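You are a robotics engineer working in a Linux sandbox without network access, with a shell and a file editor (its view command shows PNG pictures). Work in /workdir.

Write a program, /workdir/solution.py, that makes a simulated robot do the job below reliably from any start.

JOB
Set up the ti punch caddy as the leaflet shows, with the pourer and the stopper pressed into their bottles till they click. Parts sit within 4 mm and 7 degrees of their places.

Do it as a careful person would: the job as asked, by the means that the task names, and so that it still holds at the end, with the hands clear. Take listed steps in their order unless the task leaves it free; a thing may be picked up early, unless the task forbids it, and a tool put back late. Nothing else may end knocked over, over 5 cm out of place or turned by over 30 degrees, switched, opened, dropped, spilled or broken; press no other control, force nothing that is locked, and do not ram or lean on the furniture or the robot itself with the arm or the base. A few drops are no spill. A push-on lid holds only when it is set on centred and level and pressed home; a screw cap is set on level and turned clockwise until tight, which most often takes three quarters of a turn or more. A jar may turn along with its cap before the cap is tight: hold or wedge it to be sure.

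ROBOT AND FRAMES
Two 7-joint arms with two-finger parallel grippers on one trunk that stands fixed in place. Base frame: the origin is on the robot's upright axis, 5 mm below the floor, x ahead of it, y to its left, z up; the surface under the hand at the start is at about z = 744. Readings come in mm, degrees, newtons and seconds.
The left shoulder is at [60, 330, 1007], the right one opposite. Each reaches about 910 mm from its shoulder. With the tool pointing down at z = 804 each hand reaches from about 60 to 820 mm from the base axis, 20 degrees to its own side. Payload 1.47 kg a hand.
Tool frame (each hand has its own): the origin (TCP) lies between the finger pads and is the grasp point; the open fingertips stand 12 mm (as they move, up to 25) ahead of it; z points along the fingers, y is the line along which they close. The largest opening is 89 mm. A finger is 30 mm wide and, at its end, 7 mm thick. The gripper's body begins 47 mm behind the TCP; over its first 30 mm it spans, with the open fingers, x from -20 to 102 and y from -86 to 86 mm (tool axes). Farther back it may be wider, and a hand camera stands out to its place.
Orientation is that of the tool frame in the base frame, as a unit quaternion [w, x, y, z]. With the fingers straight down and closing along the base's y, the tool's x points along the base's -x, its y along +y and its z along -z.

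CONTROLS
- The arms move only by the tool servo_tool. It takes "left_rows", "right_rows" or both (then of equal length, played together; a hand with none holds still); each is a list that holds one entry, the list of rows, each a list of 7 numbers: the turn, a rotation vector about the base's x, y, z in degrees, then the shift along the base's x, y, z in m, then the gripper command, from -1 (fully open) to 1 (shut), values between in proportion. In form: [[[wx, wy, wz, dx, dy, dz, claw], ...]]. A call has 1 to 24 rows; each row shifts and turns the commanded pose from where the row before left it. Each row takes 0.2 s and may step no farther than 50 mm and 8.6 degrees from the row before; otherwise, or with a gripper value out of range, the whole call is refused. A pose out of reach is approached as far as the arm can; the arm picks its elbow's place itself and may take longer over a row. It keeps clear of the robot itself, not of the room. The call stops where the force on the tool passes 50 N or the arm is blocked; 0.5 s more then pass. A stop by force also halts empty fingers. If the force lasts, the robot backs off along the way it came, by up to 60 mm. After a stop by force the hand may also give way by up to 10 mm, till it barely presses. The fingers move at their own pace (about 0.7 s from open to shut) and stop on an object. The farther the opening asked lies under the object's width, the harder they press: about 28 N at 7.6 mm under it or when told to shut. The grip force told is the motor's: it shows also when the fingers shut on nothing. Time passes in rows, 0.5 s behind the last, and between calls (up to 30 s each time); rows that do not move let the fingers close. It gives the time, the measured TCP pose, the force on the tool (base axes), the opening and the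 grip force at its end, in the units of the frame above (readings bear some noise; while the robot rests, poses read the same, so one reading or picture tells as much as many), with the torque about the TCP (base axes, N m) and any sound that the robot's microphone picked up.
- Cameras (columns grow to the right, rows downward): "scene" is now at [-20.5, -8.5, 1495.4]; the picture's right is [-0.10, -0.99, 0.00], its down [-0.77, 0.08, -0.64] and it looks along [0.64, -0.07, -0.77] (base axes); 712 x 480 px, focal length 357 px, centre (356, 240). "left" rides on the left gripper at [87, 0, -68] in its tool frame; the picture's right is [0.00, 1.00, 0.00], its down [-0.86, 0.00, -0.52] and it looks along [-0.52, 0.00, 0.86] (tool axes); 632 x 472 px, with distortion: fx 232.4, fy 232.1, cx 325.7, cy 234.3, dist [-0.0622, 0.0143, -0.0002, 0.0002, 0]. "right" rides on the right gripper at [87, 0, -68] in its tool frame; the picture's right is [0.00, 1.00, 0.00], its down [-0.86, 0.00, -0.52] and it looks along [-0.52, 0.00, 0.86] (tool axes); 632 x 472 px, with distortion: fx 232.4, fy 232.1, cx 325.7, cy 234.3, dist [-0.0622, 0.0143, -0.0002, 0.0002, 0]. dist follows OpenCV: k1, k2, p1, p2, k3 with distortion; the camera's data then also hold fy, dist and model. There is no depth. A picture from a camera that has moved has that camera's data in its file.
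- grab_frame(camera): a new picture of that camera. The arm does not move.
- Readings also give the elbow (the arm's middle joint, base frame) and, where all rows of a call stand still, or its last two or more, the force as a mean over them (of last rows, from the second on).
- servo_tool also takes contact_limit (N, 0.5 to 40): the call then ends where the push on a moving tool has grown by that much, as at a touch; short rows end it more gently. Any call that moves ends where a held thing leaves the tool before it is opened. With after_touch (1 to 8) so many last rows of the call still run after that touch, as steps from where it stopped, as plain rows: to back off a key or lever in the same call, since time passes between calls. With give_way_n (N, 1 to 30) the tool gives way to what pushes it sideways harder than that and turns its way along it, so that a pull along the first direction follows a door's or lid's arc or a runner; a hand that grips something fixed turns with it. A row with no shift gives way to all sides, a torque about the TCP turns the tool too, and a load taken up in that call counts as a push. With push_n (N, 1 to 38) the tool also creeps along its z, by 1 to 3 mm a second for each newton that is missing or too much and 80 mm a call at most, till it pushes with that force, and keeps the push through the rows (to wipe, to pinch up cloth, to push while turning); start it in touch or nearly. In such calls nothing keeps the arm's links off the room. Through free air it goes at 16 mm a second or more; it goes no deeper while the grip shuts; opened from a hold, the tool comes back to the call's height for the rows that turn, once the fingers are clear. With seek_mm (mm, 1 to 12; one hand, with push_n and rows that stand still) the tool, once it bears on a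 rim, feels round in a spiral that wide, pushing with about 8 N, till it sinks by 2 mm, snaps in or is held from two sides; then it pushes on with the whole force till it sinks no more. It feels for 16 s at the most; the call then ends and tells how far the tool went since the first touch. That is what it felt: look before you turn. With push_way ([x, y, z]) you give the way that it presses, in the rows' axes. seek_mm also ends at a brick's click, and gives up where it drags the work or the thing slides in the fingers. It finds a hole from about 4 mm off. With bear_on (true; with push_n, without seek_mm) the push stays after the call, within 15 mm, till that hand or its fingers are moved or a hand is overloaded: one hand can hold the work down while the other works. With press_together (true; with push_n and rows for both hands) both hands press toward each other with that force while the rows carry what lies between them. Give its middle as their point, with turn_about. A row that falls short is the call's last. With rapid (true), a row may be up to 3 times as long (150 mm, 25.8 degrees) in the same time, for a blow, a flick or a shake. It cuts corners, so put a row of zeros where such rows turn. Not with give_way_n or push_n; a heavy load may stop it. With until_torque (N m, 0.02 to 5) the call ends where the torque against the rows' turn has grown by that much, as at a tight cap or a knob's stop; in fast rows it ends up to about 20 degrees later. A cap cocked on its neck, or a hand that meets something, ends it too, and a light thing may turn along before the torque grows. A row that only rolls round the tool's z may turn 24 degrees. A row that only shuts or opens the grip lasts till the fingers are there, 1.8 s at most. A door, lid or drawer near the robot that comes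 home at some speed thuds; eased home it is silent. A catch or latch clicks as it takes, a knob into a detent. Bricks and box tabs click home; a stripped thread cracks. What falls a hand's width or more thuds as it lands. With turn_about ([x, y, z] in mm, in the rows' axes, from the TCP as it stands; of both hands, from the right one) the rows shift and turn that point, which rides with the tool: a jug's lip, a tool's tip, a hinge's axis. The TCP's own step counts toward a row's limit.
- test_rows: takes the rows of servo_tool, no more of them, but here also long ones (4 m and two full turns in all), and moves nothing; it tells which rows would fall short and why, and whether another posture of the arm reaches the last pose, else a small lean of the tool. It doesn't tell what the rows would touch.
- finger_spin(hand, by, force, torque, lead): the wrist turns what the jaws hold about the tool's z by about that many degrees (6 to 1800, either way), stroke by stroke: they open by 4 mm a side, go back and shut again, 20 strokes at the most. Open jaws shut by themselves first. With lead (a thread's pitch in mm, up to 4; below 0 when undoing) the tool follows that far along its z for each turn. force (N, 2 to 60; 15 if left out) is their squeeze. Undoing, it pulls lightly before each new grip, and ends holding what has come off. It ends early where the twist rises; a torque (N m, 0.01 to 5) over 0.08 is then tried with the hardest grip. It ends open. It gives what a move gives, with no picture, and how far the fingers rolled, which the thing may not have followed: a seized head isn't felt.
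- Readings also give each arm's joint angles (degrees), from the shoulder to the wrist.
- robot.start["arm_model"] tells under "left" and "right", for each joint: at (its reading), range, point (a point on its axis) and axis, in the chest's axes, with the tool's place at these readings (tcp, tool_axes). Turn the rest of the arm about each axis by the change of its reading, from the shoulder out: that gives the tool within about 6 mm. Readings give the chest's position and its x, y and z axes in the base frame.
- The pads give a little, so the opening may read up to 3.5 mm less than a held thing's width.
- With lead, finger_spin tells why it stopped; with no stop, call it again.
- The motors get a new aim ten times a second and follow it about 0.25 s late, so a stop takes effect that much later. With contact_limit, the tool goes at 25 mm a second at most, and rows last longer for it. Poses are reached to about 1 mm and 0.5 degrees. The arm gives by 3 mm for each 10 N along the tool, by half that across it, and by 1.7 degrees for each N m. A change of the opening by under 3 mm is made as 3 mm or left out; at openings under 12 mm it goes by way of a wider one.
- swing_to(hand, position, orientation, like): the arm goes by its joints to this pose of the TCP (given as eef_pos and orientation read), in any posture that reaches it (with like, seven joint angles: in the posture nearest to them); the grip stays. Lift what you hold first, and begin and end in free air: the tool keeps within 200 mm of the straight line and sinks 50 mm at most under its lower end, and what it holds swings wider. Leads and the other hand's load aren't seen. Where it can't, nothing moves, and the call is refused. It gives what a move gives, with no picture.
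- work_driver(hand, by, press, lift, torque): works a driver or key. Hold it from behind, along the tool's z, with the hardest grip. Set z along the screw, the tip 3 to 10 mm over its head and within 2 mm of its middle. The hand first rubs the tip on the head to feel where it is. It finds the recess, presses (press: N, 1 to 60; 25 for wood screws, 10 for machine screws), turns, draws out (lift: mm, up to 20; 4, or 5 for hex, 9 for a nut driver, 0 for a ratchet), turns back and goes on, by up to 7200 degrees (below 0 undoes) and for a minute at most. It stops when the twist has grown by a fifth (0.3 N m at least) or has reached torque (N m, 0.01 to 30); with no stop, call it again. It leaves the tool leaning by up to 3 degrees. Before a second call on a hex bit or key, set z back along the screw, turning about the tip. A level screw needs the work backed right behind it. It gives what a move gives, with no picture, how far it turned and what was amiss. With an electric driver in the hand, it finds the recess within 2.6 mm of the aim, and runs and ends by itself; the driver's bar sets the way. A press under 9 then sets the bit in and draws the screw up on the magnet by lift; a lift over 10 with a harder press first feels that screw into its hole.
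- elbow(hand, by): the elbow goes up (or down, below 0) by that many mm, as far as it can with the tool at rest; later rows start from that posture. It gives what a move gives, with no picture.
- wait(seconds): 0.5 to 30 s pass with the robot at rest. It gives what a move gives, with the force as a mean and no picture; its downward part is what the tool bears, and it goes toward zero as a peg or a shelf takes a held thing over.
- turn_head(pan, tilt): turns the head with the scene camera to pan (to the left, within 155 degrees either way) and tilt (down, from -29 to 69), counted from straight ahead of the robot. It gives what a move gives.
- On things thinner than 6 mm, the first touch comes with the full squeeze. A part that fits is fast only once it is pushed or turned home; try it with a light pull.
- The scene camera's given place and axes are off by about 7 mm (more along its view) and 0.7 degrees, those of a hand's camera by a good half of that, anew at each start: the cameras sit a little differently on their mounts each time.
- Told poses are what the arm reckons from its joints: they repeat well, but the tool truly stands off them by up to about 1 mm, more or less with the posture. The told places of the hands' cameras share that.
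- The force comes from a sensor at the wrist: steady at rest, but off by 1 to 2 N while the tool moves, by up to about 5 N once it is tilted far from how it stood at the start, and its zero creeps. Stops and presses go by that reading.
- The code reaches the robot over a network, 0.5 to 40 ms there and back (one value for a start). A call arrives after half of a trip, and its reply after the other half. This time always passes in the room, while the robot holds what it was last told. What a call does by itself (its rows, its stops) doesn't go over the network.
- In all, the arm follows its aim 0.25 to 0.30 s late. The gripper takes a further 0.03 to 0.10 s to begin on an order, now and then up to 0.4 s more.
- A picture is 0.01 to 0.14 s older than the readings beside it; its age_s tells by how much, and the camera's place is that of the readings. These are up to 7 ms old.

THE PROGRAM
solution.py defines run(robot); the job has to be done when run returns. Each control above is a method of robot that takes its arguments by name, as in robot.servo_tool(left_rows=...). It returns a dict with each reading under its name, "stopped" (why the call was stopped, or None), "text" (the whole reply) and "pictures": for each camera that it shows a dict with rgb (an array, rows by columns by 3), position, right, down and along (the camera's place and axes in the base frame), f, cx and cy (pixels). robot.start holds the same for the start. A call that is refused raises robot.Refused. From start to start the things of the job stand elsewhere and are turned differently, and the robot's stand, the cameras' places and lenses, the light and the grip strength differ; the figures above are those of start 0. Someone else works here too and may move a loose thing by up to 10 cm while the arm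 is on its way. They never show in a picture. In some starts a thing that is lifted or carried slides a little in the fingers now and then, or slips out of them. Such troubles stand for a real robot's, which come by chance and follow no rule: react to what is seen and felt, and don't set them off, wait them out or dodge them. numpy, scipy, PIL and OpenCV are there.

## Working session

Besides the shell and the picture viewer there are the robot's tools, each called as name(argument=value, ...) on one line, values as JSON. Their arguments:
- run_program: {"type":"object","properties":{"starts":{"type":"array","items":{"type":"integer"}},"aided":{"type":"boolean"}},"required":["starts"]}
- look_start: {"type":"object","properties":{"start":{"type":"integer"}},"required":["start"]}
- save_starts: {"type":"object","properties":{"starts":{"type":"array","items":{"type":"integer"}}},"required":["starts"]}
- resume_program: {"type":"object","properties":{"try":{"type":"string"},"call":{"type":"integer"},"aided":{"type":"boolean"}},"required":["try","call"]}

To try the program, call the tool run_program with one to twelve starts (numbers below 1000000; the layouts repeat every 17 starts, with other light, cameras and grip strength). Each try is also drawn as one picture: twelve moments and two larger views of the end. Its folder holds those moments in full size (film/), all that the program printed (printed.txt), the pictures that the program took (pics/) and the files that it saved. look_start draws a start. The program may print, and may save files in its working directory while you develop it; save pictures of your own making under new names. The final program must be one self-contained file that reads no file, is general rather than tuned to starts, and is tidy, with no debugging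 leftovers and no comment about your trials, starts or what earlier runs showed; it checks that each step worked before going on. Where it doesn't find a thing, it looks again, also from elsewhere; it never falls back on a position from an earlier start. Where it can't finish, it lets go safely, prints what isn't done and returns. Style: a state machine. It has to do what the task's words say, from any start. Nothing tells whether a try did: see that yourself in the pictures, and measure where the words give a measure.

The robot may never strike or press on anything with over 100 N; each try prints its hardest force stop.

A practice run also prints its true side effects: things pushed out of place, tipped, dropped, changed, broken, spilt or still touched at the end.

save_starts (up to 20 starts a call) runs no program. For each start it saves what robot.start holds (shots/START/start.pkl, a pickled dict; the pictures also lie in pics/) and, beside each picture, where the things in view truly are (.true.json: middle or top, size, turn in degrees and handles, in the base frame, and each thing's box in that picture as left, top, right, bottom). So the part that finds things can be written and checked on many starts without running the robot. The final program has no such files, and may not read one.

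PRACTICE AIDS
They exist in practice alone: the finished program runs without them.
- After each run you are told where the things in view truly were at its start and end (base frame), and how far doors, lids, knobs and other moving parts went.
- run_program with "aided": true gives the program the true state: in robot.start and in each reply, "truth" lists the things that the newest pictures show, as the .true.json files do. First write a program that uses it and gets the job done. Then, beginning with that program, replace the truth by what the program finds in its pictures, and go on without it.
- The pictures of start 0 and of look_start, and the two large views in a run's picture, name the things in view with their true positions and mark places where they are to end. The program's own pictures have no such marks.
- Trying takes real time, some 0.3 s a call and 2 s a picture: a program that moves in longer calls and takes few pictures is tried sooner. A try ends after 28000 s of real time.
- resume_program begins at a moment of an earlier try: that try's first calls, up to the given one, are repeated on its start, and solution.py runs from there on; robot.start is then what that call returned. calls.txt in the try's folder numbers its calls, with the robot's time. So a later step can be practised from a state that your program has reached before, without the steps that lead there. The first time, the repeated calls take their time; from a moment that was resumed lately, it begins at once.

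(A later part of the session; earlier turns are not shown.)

```bash
cd /workdir && ls -la . src dev runs && wc -l src/*.py && cat build.sh && cat src/10_base.py src/20_kin.py
```

```text
.:
total 120
drwxr-xr-x  8 agent agent  4096 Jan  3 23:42 .
drwxr-xr-x 22 root  root   4096 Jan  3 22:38 ..
-rwxr-xr-x  1 agent agent   188 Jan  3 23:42 build.sh
drwxr-xr-x  2 agent agent  4096 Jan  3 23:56 dev
drwxr-xr-x  2 agent agent  4096 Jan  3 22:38 pics
drwxr-xr-x 30 agent agent  4096 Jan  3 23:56 runs
drwxr-xr-x 25 agent agent  4096 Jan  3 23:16 shots
-rw-r--r--  1 agent agent 79825 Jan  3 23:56 solution.py
drwxr-xr-x  2 agent agent  4096 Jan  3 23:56 src
drwxr-xr-x  3 agent agent  4096 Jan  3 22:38 start0

dev:
total 200
drwxr-xr-x 2 agent agent  4096 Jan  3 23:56 .
drwxr-xr-x 8 agent agent  4096 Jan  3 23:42 ..
-rw-r--r-- 1 agent agent  1896 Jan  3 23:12 base0.py
-rw-r--r-- 1 agent agent  2333 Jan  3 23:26 base1.py
-rw-r--r-- 1 agent agent  1321 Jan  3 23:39 c1.py
-rw-r--r-- 1 agent agent  1211 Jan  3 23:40 c2.py
-rw-r--r-- 1 agent agent  1254 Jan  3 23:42 data.py
-rw-r--r-- 1 agent agent  3813 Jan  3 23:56 hook.py
-rw-r--r-- 1 agent agent  6390 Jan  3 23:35 kin.py
-rw-r--r-- 1 agent agent 76010 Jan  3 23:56 lib.py
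-rw-r--r-- 1 agent agent   964 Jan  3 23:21 m1.py
-rw-r--r-- 1 agent agent  2097 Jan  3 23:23 m2.py
-rw-r--r-- 1 agent agent  3940 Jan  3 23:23 m3.py
-rw-r--r-- 1 agent agent   923 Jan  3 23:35 m4.py
-rw-r--r-- 1 agent agent  4584 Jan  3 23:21 metro.py
-rw-r--r-- 1 agent agent  6073 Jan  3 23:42 mounts.pkl
-rw-r--r-- 1 agent agent  1804 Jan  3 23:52 p1.py
-rw-r--r-- 1 agent agent  1006 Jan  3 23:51 p2.py
-rw-r--r-- 1 agent agent   832 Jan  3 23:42 t1.py
-rw-r--r-- 1 agent agent  1748 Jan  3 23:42 t2.py
-rw-r--r-- 1 agent agent  1152 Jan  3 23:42 t3.py
-rw-r--r-- 1 agent agent  2127 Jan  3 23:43 t4.py
-rw-r--r-- 1 agent agent  1221 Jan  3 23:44 t5.py
-rw-r--r-- 1 agent agent   650 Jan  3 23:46 t6.py
-rw-r--r-- 1 agent agent   268 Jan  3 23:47 t7.py
-rw-r--r-- 1 agent agent  1242 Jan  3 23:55 t8.py
-rw-r--r-- 1 agent agent   757 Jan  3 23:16 tr.py
-rw-r--r-- 1 agent agent   440 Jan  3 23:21 x6.npy
-rw-r--r-- 1 agent agent  1272 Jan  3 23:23 x6b.npy

runs:
total 120
drwxr-xr-x 30 agent agent 4096 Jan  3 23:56 .
drwxr-xr-x  8 agent agent 4096 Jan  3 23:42 ..
drwxr-xr-x  3 agent agent 4096 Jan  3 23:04 002_start1
drwxr-xr-x  4 agent agent 4096 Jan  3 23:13 003_start6
drwxr-xr-x  4 agent agent 4096 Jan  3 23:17 005_start6
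drwxr-xr-x  4 agent agent 4096 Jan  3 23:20 006_start6
drwxr-xr-x  4 agent agent 4096 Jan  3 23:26 007_start6
drwxr-xr-x  4 agent agent 4096 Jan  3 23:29 008_start6
drwxr-xr-x  4 agent agent 4096 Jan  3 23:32 009_start6
drwxr-xr-x  4 agent agent 4096 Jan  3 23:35 010_start6
drwxr-xr-x  4 agent agent 4096 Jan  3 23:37 011_start0
drwxr-xr-x  4 agent agent 4096 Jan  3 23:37 011_start1
drwxr-xr-x  4 agent agent 4096 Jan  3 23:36 011_start2
drwxr-xr-x  4 agent agent 4096 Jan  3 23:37 011_start3
drwxr-xr-x  4 agent agent 4096 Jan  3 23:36 011_start4
drwxr-xr-x  4 agent agent 4096 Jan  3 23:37 011_start5
drwxr-xr-x  4 agent agent 4096 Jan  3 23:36 011_start6
drwxr-xr-x  4 agent agent 4096 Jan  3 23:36 011_start7
drwxr-xr-x  4 agent agent 4096 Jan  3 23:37 011_start8
drwxr-xr-x  4 agent agent 4096 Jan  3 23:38 012_start10
drwxr-xr-x  4 agent agent 4096 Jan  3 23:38 012_start11
drwxr-xr-x  4 agent agent 4096 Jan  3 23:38 012_start12
drwxr-xr-x  4 agent agent 4096 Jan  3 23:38 012_start13
drwxr-xr-x  4 agent agent 4096 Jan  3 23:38 012_start14
drwxr-xr-x  4 agent agent 4096 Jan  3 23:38 012_start15
drwxr-xr-x  4 agent agent 4096 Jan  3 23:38 012_start16
drwxr-xr-x  4 agent agent 4096 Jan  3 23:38 012_start33
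drwxr-xr-x  4 agent agent 4096 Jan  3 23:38 012_start9
drwxr-xr-x  4 agent agent 4096 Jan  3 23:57 013_start6
drwxr-xr-x  4 agent agent 4096 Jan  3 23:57 013_start9

src:
total 96
drwxr-xr-x 2 agent agent  4096 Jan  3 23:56 .
drwxr-xr-x 8 agent agent  4096 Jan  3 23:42 ..
-rw-r--r-- 1 agent agent  2439 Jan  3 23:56 10_base.py
-rw-r--r-- 1 agent agent  4064 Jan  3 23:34 20_kin.py
-rw-r--r-- 1 agent agent  6892 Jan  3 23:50 30_shapes.py
-rw-r--r-- 1 agent agent  7228 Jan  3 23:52 35_things.py
-rw-r--r-- 1 agent agent  8054 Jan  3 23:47 40_view.py
-rw-r--r-- 1 agent agent 13211 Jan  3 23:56 50_scene.py
-rw-r--r-- 1 agent agent 18622 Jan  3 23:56 60_plan.py
-rw-r--r-- 1 agent agent  4458 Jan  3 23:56 70_arm.py
-rw-r--r-- 1 agent agent 11042 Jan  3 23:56 80_job.py
   92 src/10_base.py
   81 src/20_kin.py
  160 src/30_shapes.py
  148 src/35_things.py
  166 src/40_view.py
  261 src/50_scene.py
  344 src/60_plan.py
  115 src/70_arm.py
  265 src/80_job.py
 1632 total
#!/bin/bash
cd /workdir
cat src/*.py | python3 -c "import sys; print(sys.stdin.read().rstrip())" > dev/lib.py
if [ -n "$1" ]; then (cat dev/lib.py; echo; echo; cat "$@") > solution.py; fi
import itertools
from dataclasses import dataclass, replace
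from enum import Enum, auto
from functools import cached_property, lru_cache

import cv2
import numpy as np
from scipy.spatial import cKDTree
from scipy.spatial.transform import Rotation

HANDS = ("left", "right")
UP = np.array([0.0, 0.0, 1.0])


# ---------------------------------------------------------------- geometry
# Lengths are in mm and angles in degrees. A pose is a 4 x 4 matrix.

def unit(v):
    v = np.asarray(v, float)
    return v / np.maximum(np.linalg.norm(v, axis=-1, keepdims=True), 1e-12)


def dot(a, b):
    return (a * b).sum(-1)


def wrap(angle, period=360.0):
    return (angle + period / 2) % period - period / 2


def shift(x=0.0, y=0.0, z=0.0):
    T = np.eye(4)
    T[:3, 3] = x, y, z
    return T


def turn(axis, angle):
    """The pose (or poses, for an array of angles) turned about "x", "y" or "z"."""
    a = np.radians(angle)
    i, j = {"x": (1, 2), "y": (2, 0), "z": (0, 1)}[axis]
    T = np.zeros(np.shape(a) + (4, 4)) + np.eye(4)
    T[..., i, i] = T[..., j, j] = np.cos(a)
    T[..., j, i] = np.sin(a)
    T[..., i, j] = -np.sin(a)
    return T


def inv(T):
    return np.linalg.inv(T)


def apply(T, points):
    return np.asarray(points, float) @ T[:3, :3].T + T[:3, 3]


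def nudged(T, step):
    """T shifted by step[:3] and turned about its own origin by step[3:], in outer axes."""
    out = T.copy()
    out[:3, :3] = cv2.Rodrigues(np.radians(np.asarray(step[3:], float)))[0] @ T[:3, :3]
    out[:3, 3] += step[:3]
    return out


def difference(A, B):
    """The step for which nudged(A, step) is B."""
    spin = Rotation.from_matrix(B[:3, :3] @ A[:3, :3].T).as_rotvec(degrees=True)
    return np.r_[B[:3, 3] - A[:3, 3], spin]


def heading(v):
    return float(np.degrees(np.arctan2(v[1], v[0])))


def lean(T):
    """How far the z axis of a pose is from upright."""
    return np.degrees(np.arccos(np.clip(T[..., 2, 2], -1, 1)))


def pointing(azimuth, tilt):
    """Tool attitude: fingers `tilt` from straight down toward `azimuth`, camera on top."""
    return turn("z", azimuth) @ turn("y", -tilt) @ turn("x", 180)


def ring(radius, z, count, x=0.0):
    a = np.arange(count) * 2 * np.pi / count
    return np.c_[x + radius * np.cos(a), radius * np.sin(a), np.full(count, float(z))]


def line(a, b, count, trim=0.0):
    return np.asarray(a, float) + np.linspace(trim, 1 - trim, count)[:, None] * np.subtract(b, a)


# -------------------------------------------------------------- kinematics

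class Kinematics:
    """One arm. With all joints at zero it points straight up from its shoulder."""

    LINKS = np.array([[0, 0, 0], [0, 0, 0], [0, 0, 293], [52.5, 0, 0],
                      [-77.5, 0, 342.5], [0, 0, 0], [-76, 0, 97]])
    TOOL = shift(z=149.8) @ turn("z", 180)

    def __init__(self, model, chest):
        self.shoulder = np.add(chest, model["point"][0])
        self.signs = np.where(np.arange(7) % 2, 1.0, np.sign(model["axis"][0][2]))
        self.low, self.high = np.array(model["range"], float).T

    def frames(self, q):
        """Poses of the seven links and the tool, for postures q of shape (..., 7)."""
        q = np.asarray(q, float) * self.signs
        T, out = shift(*self.shoulder), []
        for k, link in enumerate(self.LINKS):
            T = T @ shift(*link) @ turn("zy"[k % 2], q[..., k])
            out.append(T)
        return np.stack(out + [T @ self.TOOL], axis=-3)

    def tool(self, q):
        return self.frames(q)[..., 7, :, :]

    def slack(self, q):
        """Degrees left to the nearest joint stop."""
        return np.minimum(q - self.low, self.high - q).min(-1)

    def postures(self, T):
        """The elbow-up postures that put the tool at T, and how awkward each is."""
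        upper, fore = self.LINKS[2] + self.LINKS[3], self.LINKS[4]
        a, b = np.linalg.norm(upper), np.linalg.norm(fore)
        rake_a, rake_b = np.arctan2(upper[0], upper[2]), np.arctan2(-fore[0], fore[2])
        q7 = np.tile(np.arange(-168.0, 169.0, 1.5), 2)
        side = np.repeat([1.0, -1.0], len(q7) // 2)
        F6 = T @ inv(self.TOOL) @ turn("z", -q7) @ shift(*-self.LINKS[6])
        span = F6[:, :3, 3] - self.shoulder
        d = np.linalg.norm(span, axis=1)
        with np.errstate(invalid="ignore", divide="ignore"):
            q4 = np.arccos((d * d - a * a - b * b) / (2 * a * b)) + rake_a + rake_b
            cone = np.arccos((d * d + b * b - a * a) / (2 * d * b)) + rake_b
            u, v = dot(span, F6[:, :3, 2]) / d, -dot(span, F6[:, :3, 0]) / d
            q6 = np.arctan2(v, u) + side * np.arccos(np.cos(cone) / np.hypot(u, v))
        ok = np.isfinite(q4 + q6)
        q4, q6, q7, span = np.degrees(q4[ok]), wrap(np.degrees(q6[ok])), q7[ok], span[ok]
        F5 = (F6[ok] @ turn("y", -q6))[:, :3, :3]
        forearm = F5[:, :, 2]
        hinge = unit(np.cross(span, forearm))
        q5 = np.arctan2(dot(hinge, F5[:, :, 0]), dot(hinge, F5[:, :, 1]))
        F4 = np.stack([np.cross(hinge, forearm), hinge, forearm], axis=2)
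        F3 = F4 @ turn("y", -q4)[:, :3, :3]
        s = np.where(F3[:, 2, 0] <= 0, 1.0, -1.0)
        q1 = np.arctan2(s * F3[:, 1, 2], s * F3[:, 0, 2])
        q2 = s * np.arccos(np.clip(F3[:, 2, 2], -1, 1))
        q3 = np.arctan2(s * F3[:, 2, 1], -s * F3[:, 2, 0])
        q = np.c_[np.degrees([q1, q2, q3]).T, q4, np.degrees(q5), q6, q7] * self.signs
        swivel = np.degrees(np.arccos(np.clip(dot(hinge, unit(np.cross(UP, span))), -1, 1)))
        slack = self.slack(q)
        awkward = ((swivel / 45) ** 2 + (q[:, 4] / 130) ** 2 + (q7 / 150) ** 2
                   + (np.maximum(25 - slack, 0) / 12) ** 2 + (np.maximum(50 - q4, 0) / 15) ** 2)
        ok = (slack > 6) & (swivel < 75) & (q4 < 158) & (q6 < 135)
        return q[ok], awkward[ok]

    def settle(self, q, T):
        """The posture nearest to q that puts the tool at T, or None."""
        q = np.array(q, float)
        scale = np.array([1, 1, 1, 4, 4, 4.0])
        for _ in range(30):
            F = self.frames(q)
            error = difference(F[7], T) * scale
            if np.abs(error).max() < 0.1:
                return q if self.slack(q) > 3 else None
            axes = np.array([F[k, :3, 2 - k % 2] for k in range(7)]) * self.signs[:, None]
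            J = (np.c_[np.radians(np.cross(axes, F[7, :3, 3] - F[:7, :3, 3])), axes] * scale).T
            step = J.T @ np.linalg.solve(J @ J.T + 0.003 * np.eye(6), error)
            q += step * min(1.0, 12 / np.abs(step).max())
        return None
```

```bash
cd /workdir && cat src/30_shapes.py src/35_things.py
```

```text
# ------------------------------------------------------------------ shapes

def box(x, y, z):
    """A solid for gap(): centre, half sizes, and the rounding of its upright edges."""
    limits = np.sort([x, y, z])
    return np.r_[limits.mean(1), np.ptp(limits, axis=1) / 2, 0]


def cylinder(radius, z):
    return np.r_[box((-radius, radius), (-radius, radius), z)[:6], radius]


def corners(solid):
    if solid[6]:
        return np.vstack([ring(solid[6], solid[2] + s * solid[5], 12) for s in (-1, 1)])
    return solid[:3] + solid[3:6] * np.array(list(itertools.product((-1, 1), repeat=3)))


def gap(solids, points):
    """Distance from each point to each solid; negative inside."""
    d = np.abs(points[:, None] - solids[:, :3]) - solids[:, 3:6]
    x, y, z = d[..., 0] + solids[:, 6], d[..., 1] + solids[:, 6], d[..., 2]

    def outside(a, b):
        return np.hypot(np.maximum(a, 0), np.maximum(b, 0)) + np.minimum(np.maximum(a, b), 0)

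    return outside(outside(x, y) - solids[:, 6], z)


def straight_edge(a, b, count):
    return np.c_[line(a, b, count, 0.08), np.tile(unit(np.subtract(b, a)), (count, 1))]


def round_edge(radius, z, count, x=0.0):
    return np.c_[ring(radius, z, count, x), np.cross(UP, ring(1, 0, count))]


class Cone:
    """A round piece from a to b. An end given as a number is that height on the z axis."""

    def __init__(self, a, b, radius_a, radius_b=None):
        self.a, self.b = (np.array(p, float) if np.ndim(p) else p * UP for p in (a, b))
        self.radii = radius_a, radius_a if radius_b is None else radius_b
        self.length, self.axis = np.linalg.norm(self.b - self.a), unit(self.b - self.a)
        u = unit(np.cross([0.1, 1, 0], self.axis))
        self.spokes = ring(1, 0, 24 if radius_a > 5 else 8)[:, :2] @ [u, np.cross(self.axis, u)]
        self.hull = np.vstack([self.section(0), self.section(1)])

    def section(self, t):
        return self.a + t * (self.b - self.a) + np.interp(t, (0, 1), self.radii) * self.spokes

    def surface(self):
        pitch, skip = (12, 1) if self.radii[0] > 15 else (5, 2)
        steps = np.linspace(0, 1, 2 + int(self.length / pitch))
        return np.vstack([self.section(t)[::skip] for t in steps])

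    def edges(self, eye):
        """Both end rims, and the two flanks as they are seen from the eye."""
        (ra, rb), height = self.radii, dot(eye - self.a, self.axis)
        toward = eye - self.a - height * self.axis
        c = (ra + (rb - ra) * height / self.length) / (np.linalg.norm(toward) + 1e-9)
        found = [np.c_[self.hull, np.tile(np.cross(self.axis, self.spokes), (2, 1))]]
        for side in (-1, 1) if abs(c) < 1 else ():
            out = c * unit(toward) + side * np.sqrt(1 - c * c) * np.cross(self.axis, unit(toward))
            found.append(straight_edge(self.a + ra * out, self.b + rb * out,
                                       int(2 * self.length ** 0.6)))
        return np.vstack(found)


class Slab:
    """A board `length` long in x, with its top face from a to b (each y, z)."""

    def __init__(self, length, a, b, depth, pitch):
        self.top = np.array([(-length / 2, *a), (length / 2, *a), (length / 2, *b), (-length / 2, *b)])
        self.hull = np.vstack([self.top, self.top - depth * UP])
        self.depth, self.pitch = depth, pitch

    def sides(self):
        for a, b in zip(self.top, np.roll(self.top, -1, axis=0)):
            yield a, b, 2 + int(np.linalg.norm(b - a) / self.pitch)

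    def surface(self):
        (a, b, n), (_, c, m), _, _ = self.sides()
        face = line(a, b, n // 2)[:, None] + line(0 * b, c - b, m // 2)
        rim = np.vstack([line(*side) for side in self.sides()])
        drops = np.arange(0, self.depth, 12)
        return np.vstack([face.reshape(-1, 3)] + [rim - drop * UP for drop in drops])

    def edges(self, eye):
        return np.vstack([straight_edge(*side) for side in self.sides()])


class Shape:
    """A rigid thing made of convex pieces, with further edges marked on it."""

    def __init__(self, pieces, marks=()):
        self.pieces, self.marks = pieces, list(marks)

    @cached_property
    def cloud(self):
        return np.vstack([piece.surface() for piece in self.pieces])

    @cached_property
    def solids(self):
        return np.array([box(*zip(p.hull.min(0), p.hull.max(0))) if p.b[:2].any()
                         else cylinder(max(p.radii), (p.a[2], p.b[2])) for p in self.pieces])

    def edges(self, eye):
        """Rows of point and direction: the marks, and the outline as seen from the eye."""
        along = unit(-eye)
        right = unit(np.cross(along, [0.3, 0.5, 0.8]))
        axes = np.c_[right, np.cross(along, right), along]

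        def flat(points):
            p = (points - eye) @ axes
            return (p[:, :2] * np.linalg.norm(eye) / np.maximum(p[:, 2:], 1)).astype(np.float32)

        hulls = [cv2.convexHull(flat(piece.hull)) for piece in self.pieces]
        found = list(self.marks)
        for piece, own in zip(self.pieces, hulls):
            edge = piece.edges(eye)
            found.append(edge[[all(cv2.pointPolygonTest(hull, p, True) < (0.05 if hull is own else 0.2)
                                   for hull in hulls) or isinstance(piece, Slab)
                               for p in flat(edge[:, :3]).tolist()]])
        return np.vstack(found)


def fingertip(width):
    """How far the fingertips stand ahead of the TCP at that opening."""
    return np.interp(width, (15, 25, 40, 50, 60, 70, 80, 89),
                     (24.5, 24.4, 23.6, 22.4, 20.7, 18.3, 15.2, 11.7))


@lru_cache(64)
def gripper(width):
    """The hand's solids in the tool frame; the first four are the fingers."""
    tip, y = fingertip(width), width / 2
    steps = ((15.5, y, y + 7, 0, 15), (15.5, y, y + 14, 15, 48), (18, y + 3, y + 24, 42, 62),
             (16, 14, 54 + 0.36 * width, 60, 95))
    solids = [box((-x, x), (s * inner, s * outer), (tip - back, tip - front))
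              for x, inner, outer, front, back in steps for s in (-1, 1)]
    return np.array(solids + [
        box((-24, 27), (-54, 54), (-80, -47)), box((-38, 38), (-54, 54), (-175, -80)),
        box((-55, -30), (-18, 18), (-118, -80)), box((68, 108), (-22, 22), (-104, -61)),
        box((35, 90), (-20, 20), (-128, -92))])


def finger_edges(width):
    """The edges of the hand that its own camera sees."""
    tip, edges = fingertip(width), [straight_edge((27.1, -20, -47), (27.1, 20, -47), 14)]
    for s in (-1, 1):
        y = s * (width / 2 + 0.1)
        outer = s * (width / 2 + 7.05)
        edges += [straight_edge((-9, y, tip), (9, y, tip), 10),
                  straight_edge((-14.9, y, tip - 9), (-14.9, y, tip - 37), 14),
                  straight_edge((15.7, y + 3 * s, tip - 1.3), (15.7, y + 6 * s, tip - 1.3), 4),
                  straight_edge((15.7, outer, tip - 3), (15.7, outer, tip - 15), 8)]
    return Shape([], edges)


# ------------------------------------------------------------------ things

@dataclass(eq=False)
class Kind:
    """What is known of a thing beforehand, in its own frame."""
    shape: Shape
    probes: list                    # (colour, points); the first does not depend on its turn
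    pitch: tuple                    # steps of the search for it, in mm and degrees
    rests: tuple = (np.eye(4),)     # the ways it can rest on the table
    look: Shape = None              # what shows in pictures, where that is not its shape
    label: tuple = None             # radius, lower and upper height of a label that faces -y

    def resting(self, rest):
        return shift(z=-apply(rest, self.shape.cloud)[:, 2].min()) @ rest


@dataclass(eq=False)
class Thing:
    kind: Kind
    pose: np.ndarray


def spine(low, high, count=4):
    return line(low * UP, high * UP, count)


def border(x, y, z, count=8):
    ends = [line((s * x, -y / 2, z), (s * x, y / 2, z), 3) for s in (-1, 1)]
    return np.vstack(ends + [line((-x, s * y, z), (x, s * y, z), count) for s in (-1, 1)])


def board(length, depth, height, holes=()):
    return Shape([Slab(length, (-depth / 2, height), (depth / 2, height), height, 6)],
                 [round_edge(r, height, int(8 + r), x) for x, r in holes])


def bottle(radius, shoulder, neck_radius, neck, top, level, liquid, label):
    foil = Cone(neck, top, neck_radius)
    body = [Cone(0, shoulder, radius), Cone(shoulder, neck, radius, neck_radius)]
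    marks = [round_edge(radius - 4, level, 48), round_edge(neck_radius - 0.2, top, 24)]
    probes = [(liquid, ring(radius - 8, level, 8)), ("foil", spine(neck - 3, neck + 12)),
              ("not table", spine(top - 8, top, 2))]
    return Kind(Shape(body + [foil]), probes, (8, 15), (np.eye(4), LYING @ shift(z=-level)),
                Shape([foil], marks), (radius + 0.2, *label))


def page(across, heights):
    return np.vstack([line((-across, 0.56 * z - 97, z), (across, 0.56 * z - 97, z), 6) for z in heights])


LYING = turn("y", 90)
SEATS = {"rum": (-121.2, 26.85), "syrup": (-47.2, 22.1), "lime": (19.1, 27.0),
         "glass": (88.8, 23.4), "stick": (144.2, 3.95)}
SPOUT = (-13.2, 0, 60)
PRONGS = ring(15, 191.5, 5)

KINDS = {
    "caddy": Kind(
        board(336, 90, 36, SEATS.values()),
        [("walnut", ring(30, 36, 6)), ("walnut", border(160, 37, 36)), ("table", border(186, 66, 0)),
         ("hollow", np.vstack([ring(17, 36, 8, SEATS[name][0]) for name in ("rum", "syrup", "glass")]))],
        (14, 10)),
    "leaflet": Kind(
        Shape([Slab(420, (0.56 * z - 97, z), (0.56 * z - 60, z + 66), 2, 15) for z in range(1, 200, 66)]
              + [Slab(420, (-97, 2), (97, 2), 2, 30), Slab(260, (15, 200), (97, 2), 2, 30)]),
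        [("paper", ring(30, 170, 4)), ("paper", page(200, (10, 90, 170, 255))),
         ("not paper", np.vstack([page(200, (-18, 283)), page(228, (40, 130, 220))[[0, 5, 6, 11, 12, 17]]]))],
        (25, 10), look=Shape([Slab(420, (-97, 2), (51, 265), 2, 15)])),
    "block": Kind(
        board(180, 52, 29),
        [("pale", ring(16, 29, 6)), ("pale", border(85, 21, 29)), ("not pale", border(106, 42, 15))],
        (8, 10)),
    "rum": bottle(26, 108, 12.4, 138, 170, 96, "amber", (46, 90)),
    "syrup": bottle(21, 75, 11.2, 97, 125, 68.5, "ruby", (24, 68)),
    "lime": Kind(
        Shape([Cone(0, 6, 26, 25.2), Cone(6, 12, 25.2, 22.5), Cone(12, 17, 22.5, 18.4),
               Cone(17, 21, 18.4, 12.6), Cone(21, 24, 12.6, 4)]),
        [("lime", ring(18, 6, 8)), ("not lime", ring(34, 6, 8))],
        (8, 360)),
    "stopper": Kind(
        Shape([Cone(-15, 0, 6), Cone(0, 12.5, 11.8), Cone(12.5, 14, 11.8, 10.5)]),
        [("red", spine(6, 8, 2)), ("red", ring(8, 8, 6)), ("cork", spine(-13, -8, 3))],
        (5, 20), tuple(turn("y", a) @ shift(z=-7) for a in (90, 180))),
    "pourer": Kind(
        Shape([Cone(-18, 0, 6.9), Cone(0, 12, 12.8), Cone(12, 17, 12.8, 4), Cone(17, 42, 3.2),
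               Cone(42, SPOUT, 3.2, 2)]),
        [("black", ring(7, 5, 4)), ("black", np.vstack([ring(9, 5, 6), spine(-16, -8)])),
         ("steel", np.vstack([spine(22, 42), line(42 * UP, SPOUT, 4, 0.15)])),
         ("not black", np.vstack([ring(21, 5, 8), ring(8, 28, 4), spine(-30, -26, 2)]))],
        (5, 8), tuple(LYING @ turn("z", a) @ shift(z=-5) for a in (148, -148))),
    "stick": Kind(
        Shape([Cone(0, 4, 2.2, 3.5), Cone(4, 185, 3.5)] + [Cone(185, p, 2.2, 1.7) for p in PRONGS]),
        [("pale", spine(90, 94, 2)), ("pale", spine(20, 180, 9)), ("cork", ring(9, 189, 5)),
         ("cork", spine(3, 8, 2)), ("not cork", spine(-9, -5, 2)),
         ("not cork", np.vstack([ring(14, z, 4)[1::2] for z in (10, 60, 110, 160)]))],
        (5, 4), (turn("y", 86.6) @ shift(z=-92),)),
    "glass": Kind(
        Shape([Cone(0, 70, 21, 28)]),
        [("rim", ring(27.5, 68, 12)), ("rim", ring(27.5, 68, 30)),
         ("not rim", np.vstack([ring(17, 68, 8), ring(38, 68, 12)])), ("table", ring(14, 50, 6))],
        (4, 20), (np.eye(4), turn("y", 84.3) @ shift(z=-68)),
        Shape([], [round_edge(28, 70, 48), round_edge(27.6, 66, 48)])),
}


@dataclass
class Part:
    """Where a part belongs, and how it can be held.

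    A hold is the tool's tilt from the part's axis, a height on that axis, and how far that point
    lies from the fingertips and from the pads' lower side. A pinch only serves to move a lying
    part to a better spot: it is a height on the axis, the width there, and the jaws' skew.
    """
    base: str                       # the thing that takes it
    seat: np.ndarray                # its pose in that thing's frame
    depth: float                    # how far it goes in
    period: int                     # the turn after which it looks the same; 0 if it is round
    width: float                    # at a hold
    holds: list
    pinches: tuple = ()
    cap: float = 0                  # the height at which it is pressed home, if it has to be


def neck_holds(top):
    return [(tilt, top - 11, 13, 15) for tilt in range(0, 76, 15)]


def collar_holds(z):
    return [(90, z, 9, 8), (75, z, 6.5, 17), (60, z, 6, 22), (45, z, 6, 23), (25, z, 4, 10), (0, z, 5, 15)]


PARTS = {
    "rum": Part("caddy", shift(SEATS["rum"][0], 0, 14), 24, 360, 24.8, neck_holds(170)),
    "pourer": Part("rum", shift(z=170), 18, 360, 25.6, collar_holds(6),
                   [(6, 25.6, 0), (6, 28, 25), (-10, 13.8, 0), (30, 6.4, 0)], 15),
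    "syrup": Part("caddy", shift(SEATS["syrup"][0], 0, 14), 24, 360, 22.4, neck_holds(125)),
    "stopper": Part("syrup", shift(z=125), 15, 0, 23.6, collar_holds(7),
                    [(8, 23.6, 0), (0, 29, 90), (-9, 12, 0), (7, 27, 30), (7, 26.5, 45), (-4, 33, 60)], 14),
    "lime": Part("caddy", shift(SEATS["lime"][0], 0, 34), 4, 0, 51,
                 [(0, 8, 3, 15), (15, 9, 3, 8), (30, 10, 4, 6), (45, 11, 5, 5), (60, 10, 6, 4)]),
    "glass": Part("caddy", shift(SEATS["glass"][0], 0, 14), 24, 0, 56,
                  [(tilt, 68, 16, 15) for tilt in range(0, 61, 15)]),
    "stick": Part("caddy", shift(SEATS["stick"][0], 0, 8), 30, 72, 7,
                  [(90, 125, 6.5, 15), (90, 100, 5, 15), (75, 145, 5.5, 19), (60, 150, 5.5, 23)],
                  [(150, 7, 0), (110, 7, 0), (70, 7, 0)]),
}
```

```bash
cd /workdir && cat src/40_view.py
```

```text
# ------------------------------------------------------------------- views

FAR = 1000.0

# Ranges of redness, blueness and lightness, as logarithms and against the table's own colour.
COLOURS = {
    "table": ((-0.7, 0.17), (-0.22, 0.3), (-1.3, 0.7)),
    "walnut": ((0.5, 1.1), (-0.55, 0.0), (-0.75, 0.1)),
    "hollow": ((0.4, 1.3), (-1.0, 0.1), (-4.0, -0.65)),
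    "pale": ((0.3, 0.62), (-0.45, -0.13), (-0.25, 0.9)),
    "cork": ((0.33, 1.0), (-0.8, -0.13), (-1.0, 0.9)),
    "paper": ((0.25, 0.62), (-0.16, 0.14), (-0.35, 0.9)),
    "amber": ((0.42, 0.8), (-1.5, -0.45), (-0.1, 0.7)),
    "ruby": ((0.7, 1.2), (-0.7, 0.1), (-0.85, -0.2)),
    "foil": ((0.15, 0.65), (-1.3, -0.55), (-1.0, -0.3)),
    "black": ((0.05, 0.65), (-0.3, 0.25), (-4.0, -0.5)),
    "steel": ((0.15, 0.55), (-0.14, 0.4), (-0.75, 0.9)),
    "lime": ((-0.5, 0.24), (-3.0, -0.45), (-0.9, 0.7)),
    "red": ((1.15, 4.0), (-1.2, 0.5), (-3.0, 0.0)),
}


def sample(image, uv):
    """The image's values at pixel positions of shape (..., 2); zero outside the image."""
    flat = np.clip(uv, -9, 9999).reshape(-1, 2).astype(np.float32)
    grid = np.resize(flat, (len(flat) // 512 + 1, 512, 2))
    values = cv2.remap(image, grid, None, cv2.INTER_LINEAR)
    return values.reshape(-1, *image.shape[2:])[:len(flat)].reshape(uv.shape[:-1] + image.shape[2:])


class Camera:
    """Where a hand's camera sits on the tool: as it is told, and as it is measured."""

    def __init__(self):
        self.told = shift(87.5, 0.3, -68.7) @ turn("y", -31.13) @ turn("z", 90)
        self.mount = self.told


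class View:
    """One picture of a hand's camera, with the state of that hand."""

    def __init__(self, picture, camera, position, width):
        self.camera, self.width = camera, width
        axes = Rotation.from_matrix(np.c_[picture["right"], picture["down"], picture["along"]])
        self.tool = shift(*position)
        self.tool[:3, :3] = axes.as_matrix() @ camera.told[:3, :3].T
        self.focal = np.array([picture["f"], picture.get("fy", picture["f"])])
        self.centre = np.array([picture["cx"], picture["cy"]])
        self.distortion = picture.get("dist", np.zeros(5))
        self.image = cv2.GaussianBlur(picture["rgb"].astype(np.float32), (0, 0), 0.6)
        self.maps = {}

    @cached_property
    def tones(self):
        """Redness, blueness and lightness of each pixel against the table, the teal expanse."""
        red, green, blue = cv2.split(np.log(self.image + 4))
        tones = np.array([red - green, blue - green, green])
        teal = (tones[0] < -0.11) & (np.abs(tones[1] + 0.15) < 0.18) & (green > 3.7)
        if teal.sum() < 500:
            return tones - np.float32([-0.22, -0.14, 4.75])[:, None, None]
        return tones - np.median(tones[:, teal], axis=1)[:, None, None]

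    def colour(self, name):
        """How much each pixel is of that colour, from 0 to 1."""
        if name not in self.maps:
            if name.startswith("not "):
                found = 1 - self.colour(name[4:])
            elif name == "rim":
                dull = self.tones[2] + self.tones[1] - self.tones[0]
                ridge = cv2.morphologyEx(dull, cv2.MORPH_BLACKHAT, np.ones((7, 7)))
                found = np.clip(4 * ridge - 0.2, 0, 1)
            else:
                inside = [np.minimum(tone - low, high - tone)
                          for tone, (low, high) in zip(self.tones, COLOURS[name])]
                found = np.clip(np.min(inside, axis=0) / 0.12 + 0.5, 0, 1)
            self.maps[name] = cv2.GaussianBlur(found, (0, 0), 0.7)
        return self.maps[name]

    @property
    def pose(self):
        return self.tool @ self.camera.mount

    def pixels(self, points):
        """Where points, given in the camera's frame, appear."""
        k1, k2, p1, p2, _ = self.distortion
        depth = np.maximum(points[..., 2], 1)
        x, y = points[..., 0] / depth, points[..., 1] / depth
        r2 = np.minimum(x * x + y * y, 5)
        gain = 1 + (k1 + k2 * r2) * r2 + 2 * (p1 * y + p2 * x)
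        return np.stack([x * gain + p2 * r2, y * gain + p1 * r2], axis=-1) * self.focal + self.centre

    def project(self, points):
        return self.pixels(apply(inv(self.pose), points))

    def cover(self, things=()):
        """For each pixel, how far below the camera the view is sure to be free of these things."""
        height = self.pose[2, 3]
        hulls = [(height - hull[:, 2].max(), hull) for thing in things
                 for hull in (apply(thing.pose, piece.hull) for piece in thing.kind.shape.pieces)]
        hulls += [(-FAR, apply(self.tool, corners(solid))) for solid in gripper(self.width)[:9]]
        free = np.zeros(self.image.shape[:2], np.float32)
        free[3:-3, 3:-3] = 2 * FAR
        for drop, hull in sorted(hulls, key=lambda entry: -entry[0]):
            local = apply(inv(self.pose), hull)
            if local[:, 2].min() > 5:
                outline = cv2.convexHull(self.pixels(local).round().astype(np.int32))
                cv2.fillConvexPoly(free, outline, FAR + drop)
        return cv2.erode(free, np.ones((5, 5)))

    def sees(self, points, cover, uv=None):
        uv = self.project(points) if uv is None else uv
        return sample(cover, uv) > FAR + self.pose[2, 3] - points[..., 2]

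    def cross_edge(self, uv, normal, reach):
        """The offset and strength of the likeliest edge along each normal."""
        steps = np.arange(-reach - 1, reach + 1.01, 0.5)
        across = uv[:, None] + normal[:, None] * steps[:, None]
        sideways = normal[:, None, ::-1] * (-1, 1)
        profile = sum(sample(self.image, across + k * sideways) for k in (-1, 0, 1)) / 3
        slope = np.linalg.norm(profile[:, 2:] - profile[:, :-2], axis=2)
        before, here, after = slope[:, :-2], slope[:, 1:-1], slope[:, 2:]
        peaks = here * (here >= before) * (here >= after)
        best = np.arange(len(uv)), np.argmax(peaks * np.exp(-(steps[2:-2] / reach) ** 2), axis=1)
        bend = np.minimum(before - 2 * here + after, -1e-6)
        return steps[2:-2][best[1]] + 0.25 * np.clip((before - after) / bend, -1, 1)[best], peaks[best]


def fit_edges(tracks, place, sigma, reaches):
    """Finds the x, about zero within sigma, that lays the shapes' edges on the pictures' edges.

    tracks lists (view, shape, cover), and place(x) each shape's pose in its camera's frame.
    Returns x, its uncertainty, and the share of the visible edges that were met.
    """
    sigma = np.maximum(sigma, 1e-4)
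    x = np.zeros(len(sigma))
    for reach in reaches:
        points, normals, found, weights = [], [], [], []
        for (view, shape, cover), T in zip(tracks, place(x)):
            edge = shape.edges(inv(T)[:3, 3])
            if cover is not None:
                edge = edge[view.sees(apply(view.pose @ T, edge[:, :3]), cover)]
            uv = view.pixels(apply(T, edge[:, :3]))
            normal = unit(view.pixels(apply(T, edge[:, :3] + 0.1 * edge[:, 3:])) - uv)[:, ::-1] * (1, -1)
            offset, strength = view.cross_edge(uv, normal, reach)
            points.append(edge[:, :3])
            normals.append(normal)
            found.append(uv + normal * offset[:, None])
            weights.append(np.clip((strength - 3) / 15, 0, 1))
        normals, found, weights = np.vstack(normals), np.vstack(found), np.hstack(weights)

        def misses(x):
            uv = [track[0].pixels(apply(T, p)) for track, T, p in zip(tracks, place(x), points)]
            return dot(np.vstack(uv) - found, normals)

        miss = misses(x)
        J = np.stack([(misses(x + 1e-3 * e) - miss) / 1e-3 for e in np.eye(len(x))], axis=1)
        step = np.zeros(len(x))
        for _ in range(8):
            w = 4 * weights / (1 + ((miss + J @ step) / (reach / 3)) ** 2) ** 2
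            H = J.T @ (J * w[:, None]) + np.diag(sigma ** -2)
            step = -np.linalg.solve(H, J.T @ (w * miss) + x / sigma ** 2)
        x = x + step
    met = (np.abs(miss + J @ step) < 0.9) & (weights > 0.1)
    return x, np.sqrt(np.diag(inv(H))), met.sum() / max(len(met), 12)
```

```bash
cd /workdir && cat src/50_scene.py
```

```text
# ------------------------------------------------------------------- scene

AREA = ((250, 1200), (-750, 750))                       # where the table may lie
POSE_ERROR = (0.45, 0.45, 0.45, 0.05, 0.05, 0.05)       # of the tool, from one view to another
ON_TABLE = (8, 8, 0, 0, 0, 5)
LABEL_ARC = 72                                          # a label spans this much either way
UNSEEN = 0.3                                            # what a hidden point counts for


def grid(limits, pitch):
    axes = [np.arange(low, high + pitch / 2, pitch) for low, high in limits]
    return np.stack(np.meshgrid(*axes, indexing="ij"), axis=-1).reshape(-1, len(axes)).astype(float)


def shown(colour, points, looks):
    """The share of the visible points, along the last axis, that show the colour."""
    total, count = 0.0, 0.0
    for view, cover in looks:
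        uv = view.project(points)
        seen = view.sees(points, cover, uv)
        total, count = total + dot(sample(view.colour(colour), uv), seen), count + seen.sum(-1)
    lacking = np.maximum(0.3 * len(looks) * points.shape[-2] - count, 0)
    return (total + UNSEEN * lacking) / (count + lacking)


def likeness(probes, poses, looks):
    """How well the pictures show the probes' colours at each pose, from 0 to 1."""
    shares = [shown(colour, points @ poses[:, :3, :3].transpose(0, 2, 1) + poses[:, None, :3, 3], looks)
              for colour, points in probes]
    return np.exp(np.log(np.maximum(shares, 0.01)).mean(0))


class Scene:
    """What the hands' cameras have found out about the table and the things on it."""

    def __init__(self):
        self.cameras = {hand: Camera() for hand in HANDS}
        self.table = 740.0
        self.outline = None
        self.things = {}

    def others(self, *names):
        return [thing for name, thing in self.things.items() if name not in names]

    def seat(self, name):
        seat = self.things[PARTS[name].base].pose @ PARTS[name].seat
        return spun(seat, heading(self.things["caddy"].pose[:, 0]) - heading(seat[:, 0]))

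    def seated(self, name, pose=None):
        """Whether the part stands in its seat, however it is turned."""
        pose = self.things[name].pose if pose is None else pose
        return np.linalg.norm(pose[:3, 3] - self.seat(name)[:3, 3]) < 12 and lean(pose) < 15

    def misturn(self, name):
        """By how much a seated part is turned from how it should stand."""
        angle = heading(self.things[name].pose[:, 0]) - heading(self.things["caddy"].pose[:, 0])
        return wrap(angle, PARTS[name].period) if PARTS[name].period else 0.0

    def put(self, name, pose):
        """Notes a thing's pose; the parts seated in it go along."""
        change = pose @ inv(self.things[name].pose)
        for other, part in PARTS.items():
            if part.base == name and other in self.things and self.seated(other):
                self.put(other, change @ self.things[other].pose)
        self.things[name].pose = pose

    def hover(self, name, pose):
        """The pose above this one at which the part is clear of what it stands in or lies against."""
        rise = PARTS[name].depth if self.seated(name, pose) else 35 * (lean(pose) > 45)
        return shift(z=HOVER + rise) @ pose

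    def inset(self, spots):
        """How far inside the table's edge the spots lie."""
        inward = unit(np.roll(self.outline, -1, axis=0) - self.outline)[:, ::-1] * (-1, 1)
        return dot(spots[:, None] - self.outline, inward).min(1)

    def room(self, spots, name):
        """How far the spots lie from all things but the named one, as seen from above."""
        clouds = [apply(thing.pose, thing.kind.shape.cloud)[:, :2] for thing in self.others(name)]
        return cKDTree(np.vstack(clouds + [np.zeros((1, 2))])).query(spots)[0]

    def find_table(self, views):
        spots = grid(AREA, 10)
        points = np.c_[spots, np.full(len(spots), self.table)][:, None] + ring(4, 0, 3)
        bare = spots[shown("table", points, [(view, view.cover()) for view in views]) > 0.55]
        self.outline = cv2.convexHull(bare.astype(np.float32))[:, 0] if len(bare) > 500 else None
        return self.outline is not None

    def find_mounts(self, views):
        """Places each camera on its hand by where the open fingers appear."""
        for camera in self.cameras.values():
            own = [view for view in views if view.camera is camera]
            view, told = own[0], inv(camera.told)
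            edge = finger_edges(view.width).edges(camera.told[:3, 3])
            points, ahead = apply(told, edge[:, :3]), apply(told, edge[:, :3] + edge[:, 3:])
            normal = 1.5 * unit(view.pixels(ahead) - view.pixels(points))[:, ::-1] * (1, -1)
            shifts = grid(((-14, 14), (-12, 12), (-12, 16)), 1.2) * (1, 1, 1.6)
            uv = view.pixels(points - shifts[:, None])
            image = np.log(np.mean([v.image for v in own], axis=0) + 10)
            contrast = np.linalg.norm(sample(image, uv + normal) - sample(image, uv - normal), axis=-1)
            camera.mount = camera.told @ shift(*shifts[np.minimum(contrast, 1).mean(1).argmax()])

    def calibrate(self, views):
        """Measures the cameras' mounts and the table's height on the fingers and the caddy."""
        caddy, cameras = self.things["caddy"], list(self.cameras.values())

        def mounts(x):
            return {c: nudged(c.mount, step) for c, step in zip(cameras, x.reshape(-1, 6))}

        def place(x):
            mount, pose = mounts(x), nudged(caddy.pose, x[12:18])
            return [inv(nudged(view.tool, error) @ mount[view.camera]) @ pose
                    for view, error in zip(views, x[18:].reshape(-1, 6))
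                    ] + [inv(mount[view.camera]) for view in views]

        tracks = [(view, caddy.kind.shape, view.cover(self.others("caddy"))) for view in views]
        tracks += [(view, finger_edges(view.width), None) for view in views]
        sigma = (3, 3, 3, 0.3, 0.3, 0.3) * 2 + (9, 9, 9, 0, 0, 3) + POSE_ERROR * len(views)
        x, _, met = fit_edges(tracks, place, sigma, (9, 7, 5, 3, 2, 1.5))
        if met > 0.6:
            for camera, mount in mounts(x).items():
                camera.mount = mount
            caddy.pose = nudged(caddy.pose, x[12:18])
            self.table = caddy.pose[2, 3]
        return met > 0.6

    def orient(self, views):
        """Finds the table and the caddy, and measures the cameras on them."""
        self.find_mounts(views)
        if not self.find_table(views):
            return False
        pose, score = self.search("caddy", views)
        self.things["caddy"] = Thing(KINDS["caddy"], pose)
        return score > 0.4 and self.calibrate(views)

    def search(self, name, views, near=None):
        """The pose on the table at which the thing shows best, and how well it shows there."""
        kind, best = KINDS[name], (None, 0.0)
        looks = [(view, view.cover(self.others(name))) for view in views]
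        pitch, turning = kind.pitch
        spots = grid(AREA if near is None else [(c - 130, c + 130) for c in near[:2]], pitch)
        spots = spots[(self.inset(spots) > 20) & (self.room(spots, name) > 9)]
        spots = np.c_[spots, np.zeros(len(spots))]
        for rest in kind.rests:
            base = shift(z=self.table) @ kind.resting(rest)

            def poses(places):
                T = turn("z", places[:, 2]) @ base
                T[:, :2, 3] += places[:, :2]
                return T.astype(np.float32)

            def fittest(places, probes, count):
                score = likeness(probes, poses(places), looks)
                order = np.argsort(-score)[:count]
                return places[order[score[order] >= 0.4 * score.max()]], score.max()

            places, _ = fittest(spots, kind.probes[:1], 100 * turning)
            tries = np.arange(0, 360, turning)[:, None] * UP
            for scale, count in zip((1, 0.6, 0.4, 0.2, 0.1, 0.05), (30, 30, 10, 3, 1, 1)):
                places, score = fittest((places[:, None] + tries).reshape(-1, 3), kind.probes, count)
                tries = grid([(-1, 1)] * 3, 1) * (pitch, pitch, turning) * scale
            if score > best[1]:
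                best = poses(places)[0].astype(float), score
        return best

    def refine(self, name, pose, views, sigma=ON_TABLE, about=None, reaches=(6, 4, 3, 2, 1.5)):
        """Fits a thing's edges; returns its pose and the share of its edges that were met.

        sigma is its freedom in the frame `about`. The last view counts as exact.
        """
        about = shift(*pose[:3, 3]) if about is None else about

        def moved(x):
            return about @ nudged(np.eye(4), x[:6]) @ inv(about) @ pose

        def place(x):
            return [inv(nudged(view.pose, error)) @ moved(x)
                    for view, error in zip(views, x[6:].reshape(-1, 6))]

        tracks = [(view, KINDS[name].look or KINDS[name].shape, cover) for view, cover in self.looks(name, views)]
        x, _, met = fit_edges(tracks, place, (*sigma, *POSE_ERROR * (len(views) - 1), *[0] * 6), reaches)
        return moved(x), met

    def looks(self, name, views):
        return [(view, view.cover(self.others(name))) for view in views]

    def evidence(self, name, pose, views):
        return likeness(KINDS[name].probes, pose[None], self.looks(name, views))[0]

    def find(self, name, views, near=None, least=0.45):
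        """Searches the table for a thing and notes where it is."""
        pose, score = self.search(name, views, near)
        if score < least:
            return False
        pose, met = self.refine(name, pose, views)
        if met > 0.45:
            self.things.setdefault(name, Thing(KINDS[name], pose))
            self.put(name, pose)
            self.read_label(name, views)
        return met > 0.45

    def track(self, name, views, sigma=ON_TABLE, about=None):
        """Measures a thing anew close to where it was; false if it is not there."""
        pose, met = self.refine(name, self.things[name].pose, views, sigma, about)
        if met > 0.5:
            self.put(name, pose)
        return met > 0.5

    def locate(self, name, views):
        """Measures a part that rests in its seat or on the table, or finds it nearby."""
        pose = self.things[name].pose
        if self.seated(name):
            return self.track(name, views, (1.5, 1.5, 1, 0.3, 0.3, 0 if KINDS[name].look else 8))
        there = self.track(name, views, (3, 3, 0.3, 0, 0, 5 * (lean(pose) > 45)))
        there = there and self.evidence(name, self.things[name].pose, views) > 0.3
        return there or self.find(name, views, apply(pose, KINDS[name].shape.cloud).mean(0))

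    def settle(self, name):
        """Lets a released part sink into its seat or onto the table."""
        thing = self.things[name]
        if self.seated(name):
            seat = self.seat(name)
            thing.pose = spun(seat, heading(thing.pose[:, 0]) - heading(seat[:, 0]))
        else:
            rest = thing.kind.resting(max(thing.kind.rests, key=lambda r: dot(r[2, :3], thing.pose[2, :3])))
            T = thing.pose @ inv(rest)
            thing.pose = shift(*T[:2, 3], self.table) @ turn("z", heading(T[:, 0])) @ rest

    def watch(self, view, held=None):
        """Follows loose things that the view shows to have been moved."""
        for name, thing in self.things.items():
            if name == held or (name in PARTS and self.seated(name)):
                continue
            points = apply(thing.pose, thing.kind.shape.cloud)
            if view.sees(points, view.cover(self.others(name))).mean() > 0.7:
                score = self.evidence(name, thing.pose, [view])
                if score < 0.35:
                    self.find(name, [view], points.mean(0), least=0.6)

    def read_label(self, name, views):
        """Turns a standing bottle so that its label is where it shows; true if that is sure."""
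        thing = self.things[name]
        if not thing.kind.label or lean(thing.pose) > 15:
            return True
        radius, low, high = thing.kind.label
        heights = np.r_[low - 7, low - 4, np.linspace(low + 4, high - 4, 8)]
        points = apply(thing.pose, np.stack([ring(radius, z, 360) for z in heights]))
        outward, score = ring(1, 0, 360) @ thing.pose[:3, :3].T, np.zeros(360)
        for view, cover in self.looks(name, views):
            toward = unit(view.pose[:3, 3] - points[5]) * (1, 1, 0)
            facing = np.clip(2 * dot(unit(toward), outward) - 0.9, 0, 1) * np.linalg.norm(toward, axis=1)
            light, seen = sample(view.tones[2], view.project(points)), view.sees(points, cover)
            foot = (np.clip(light[2:4].mean(0) - light[:2].mean(0), 0, 0.4) - 0.18) * seen[:4].all(0)
            side = (np.tanh(2 * (np.roll(light, -3, 1) - np.roll(light, 3, 1))) * seen)[2:].mean(0)
            score += sum(np.roll(foot * facing, k) for k in range(-LABEL_ARC, LABEL_ARC + 1)) / 2
            score += 15 * (np.roll(side * facing, LABEL_ARC) - np.roll(side * facing, -LABEL_ARC))
        best = score.argmax()
        thing.pose = thing.pose @ turn("z", best + 90)
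        return score[best] - score[np.abs(wrap(np.arange(360) - best)) > 12].max() > 4
```

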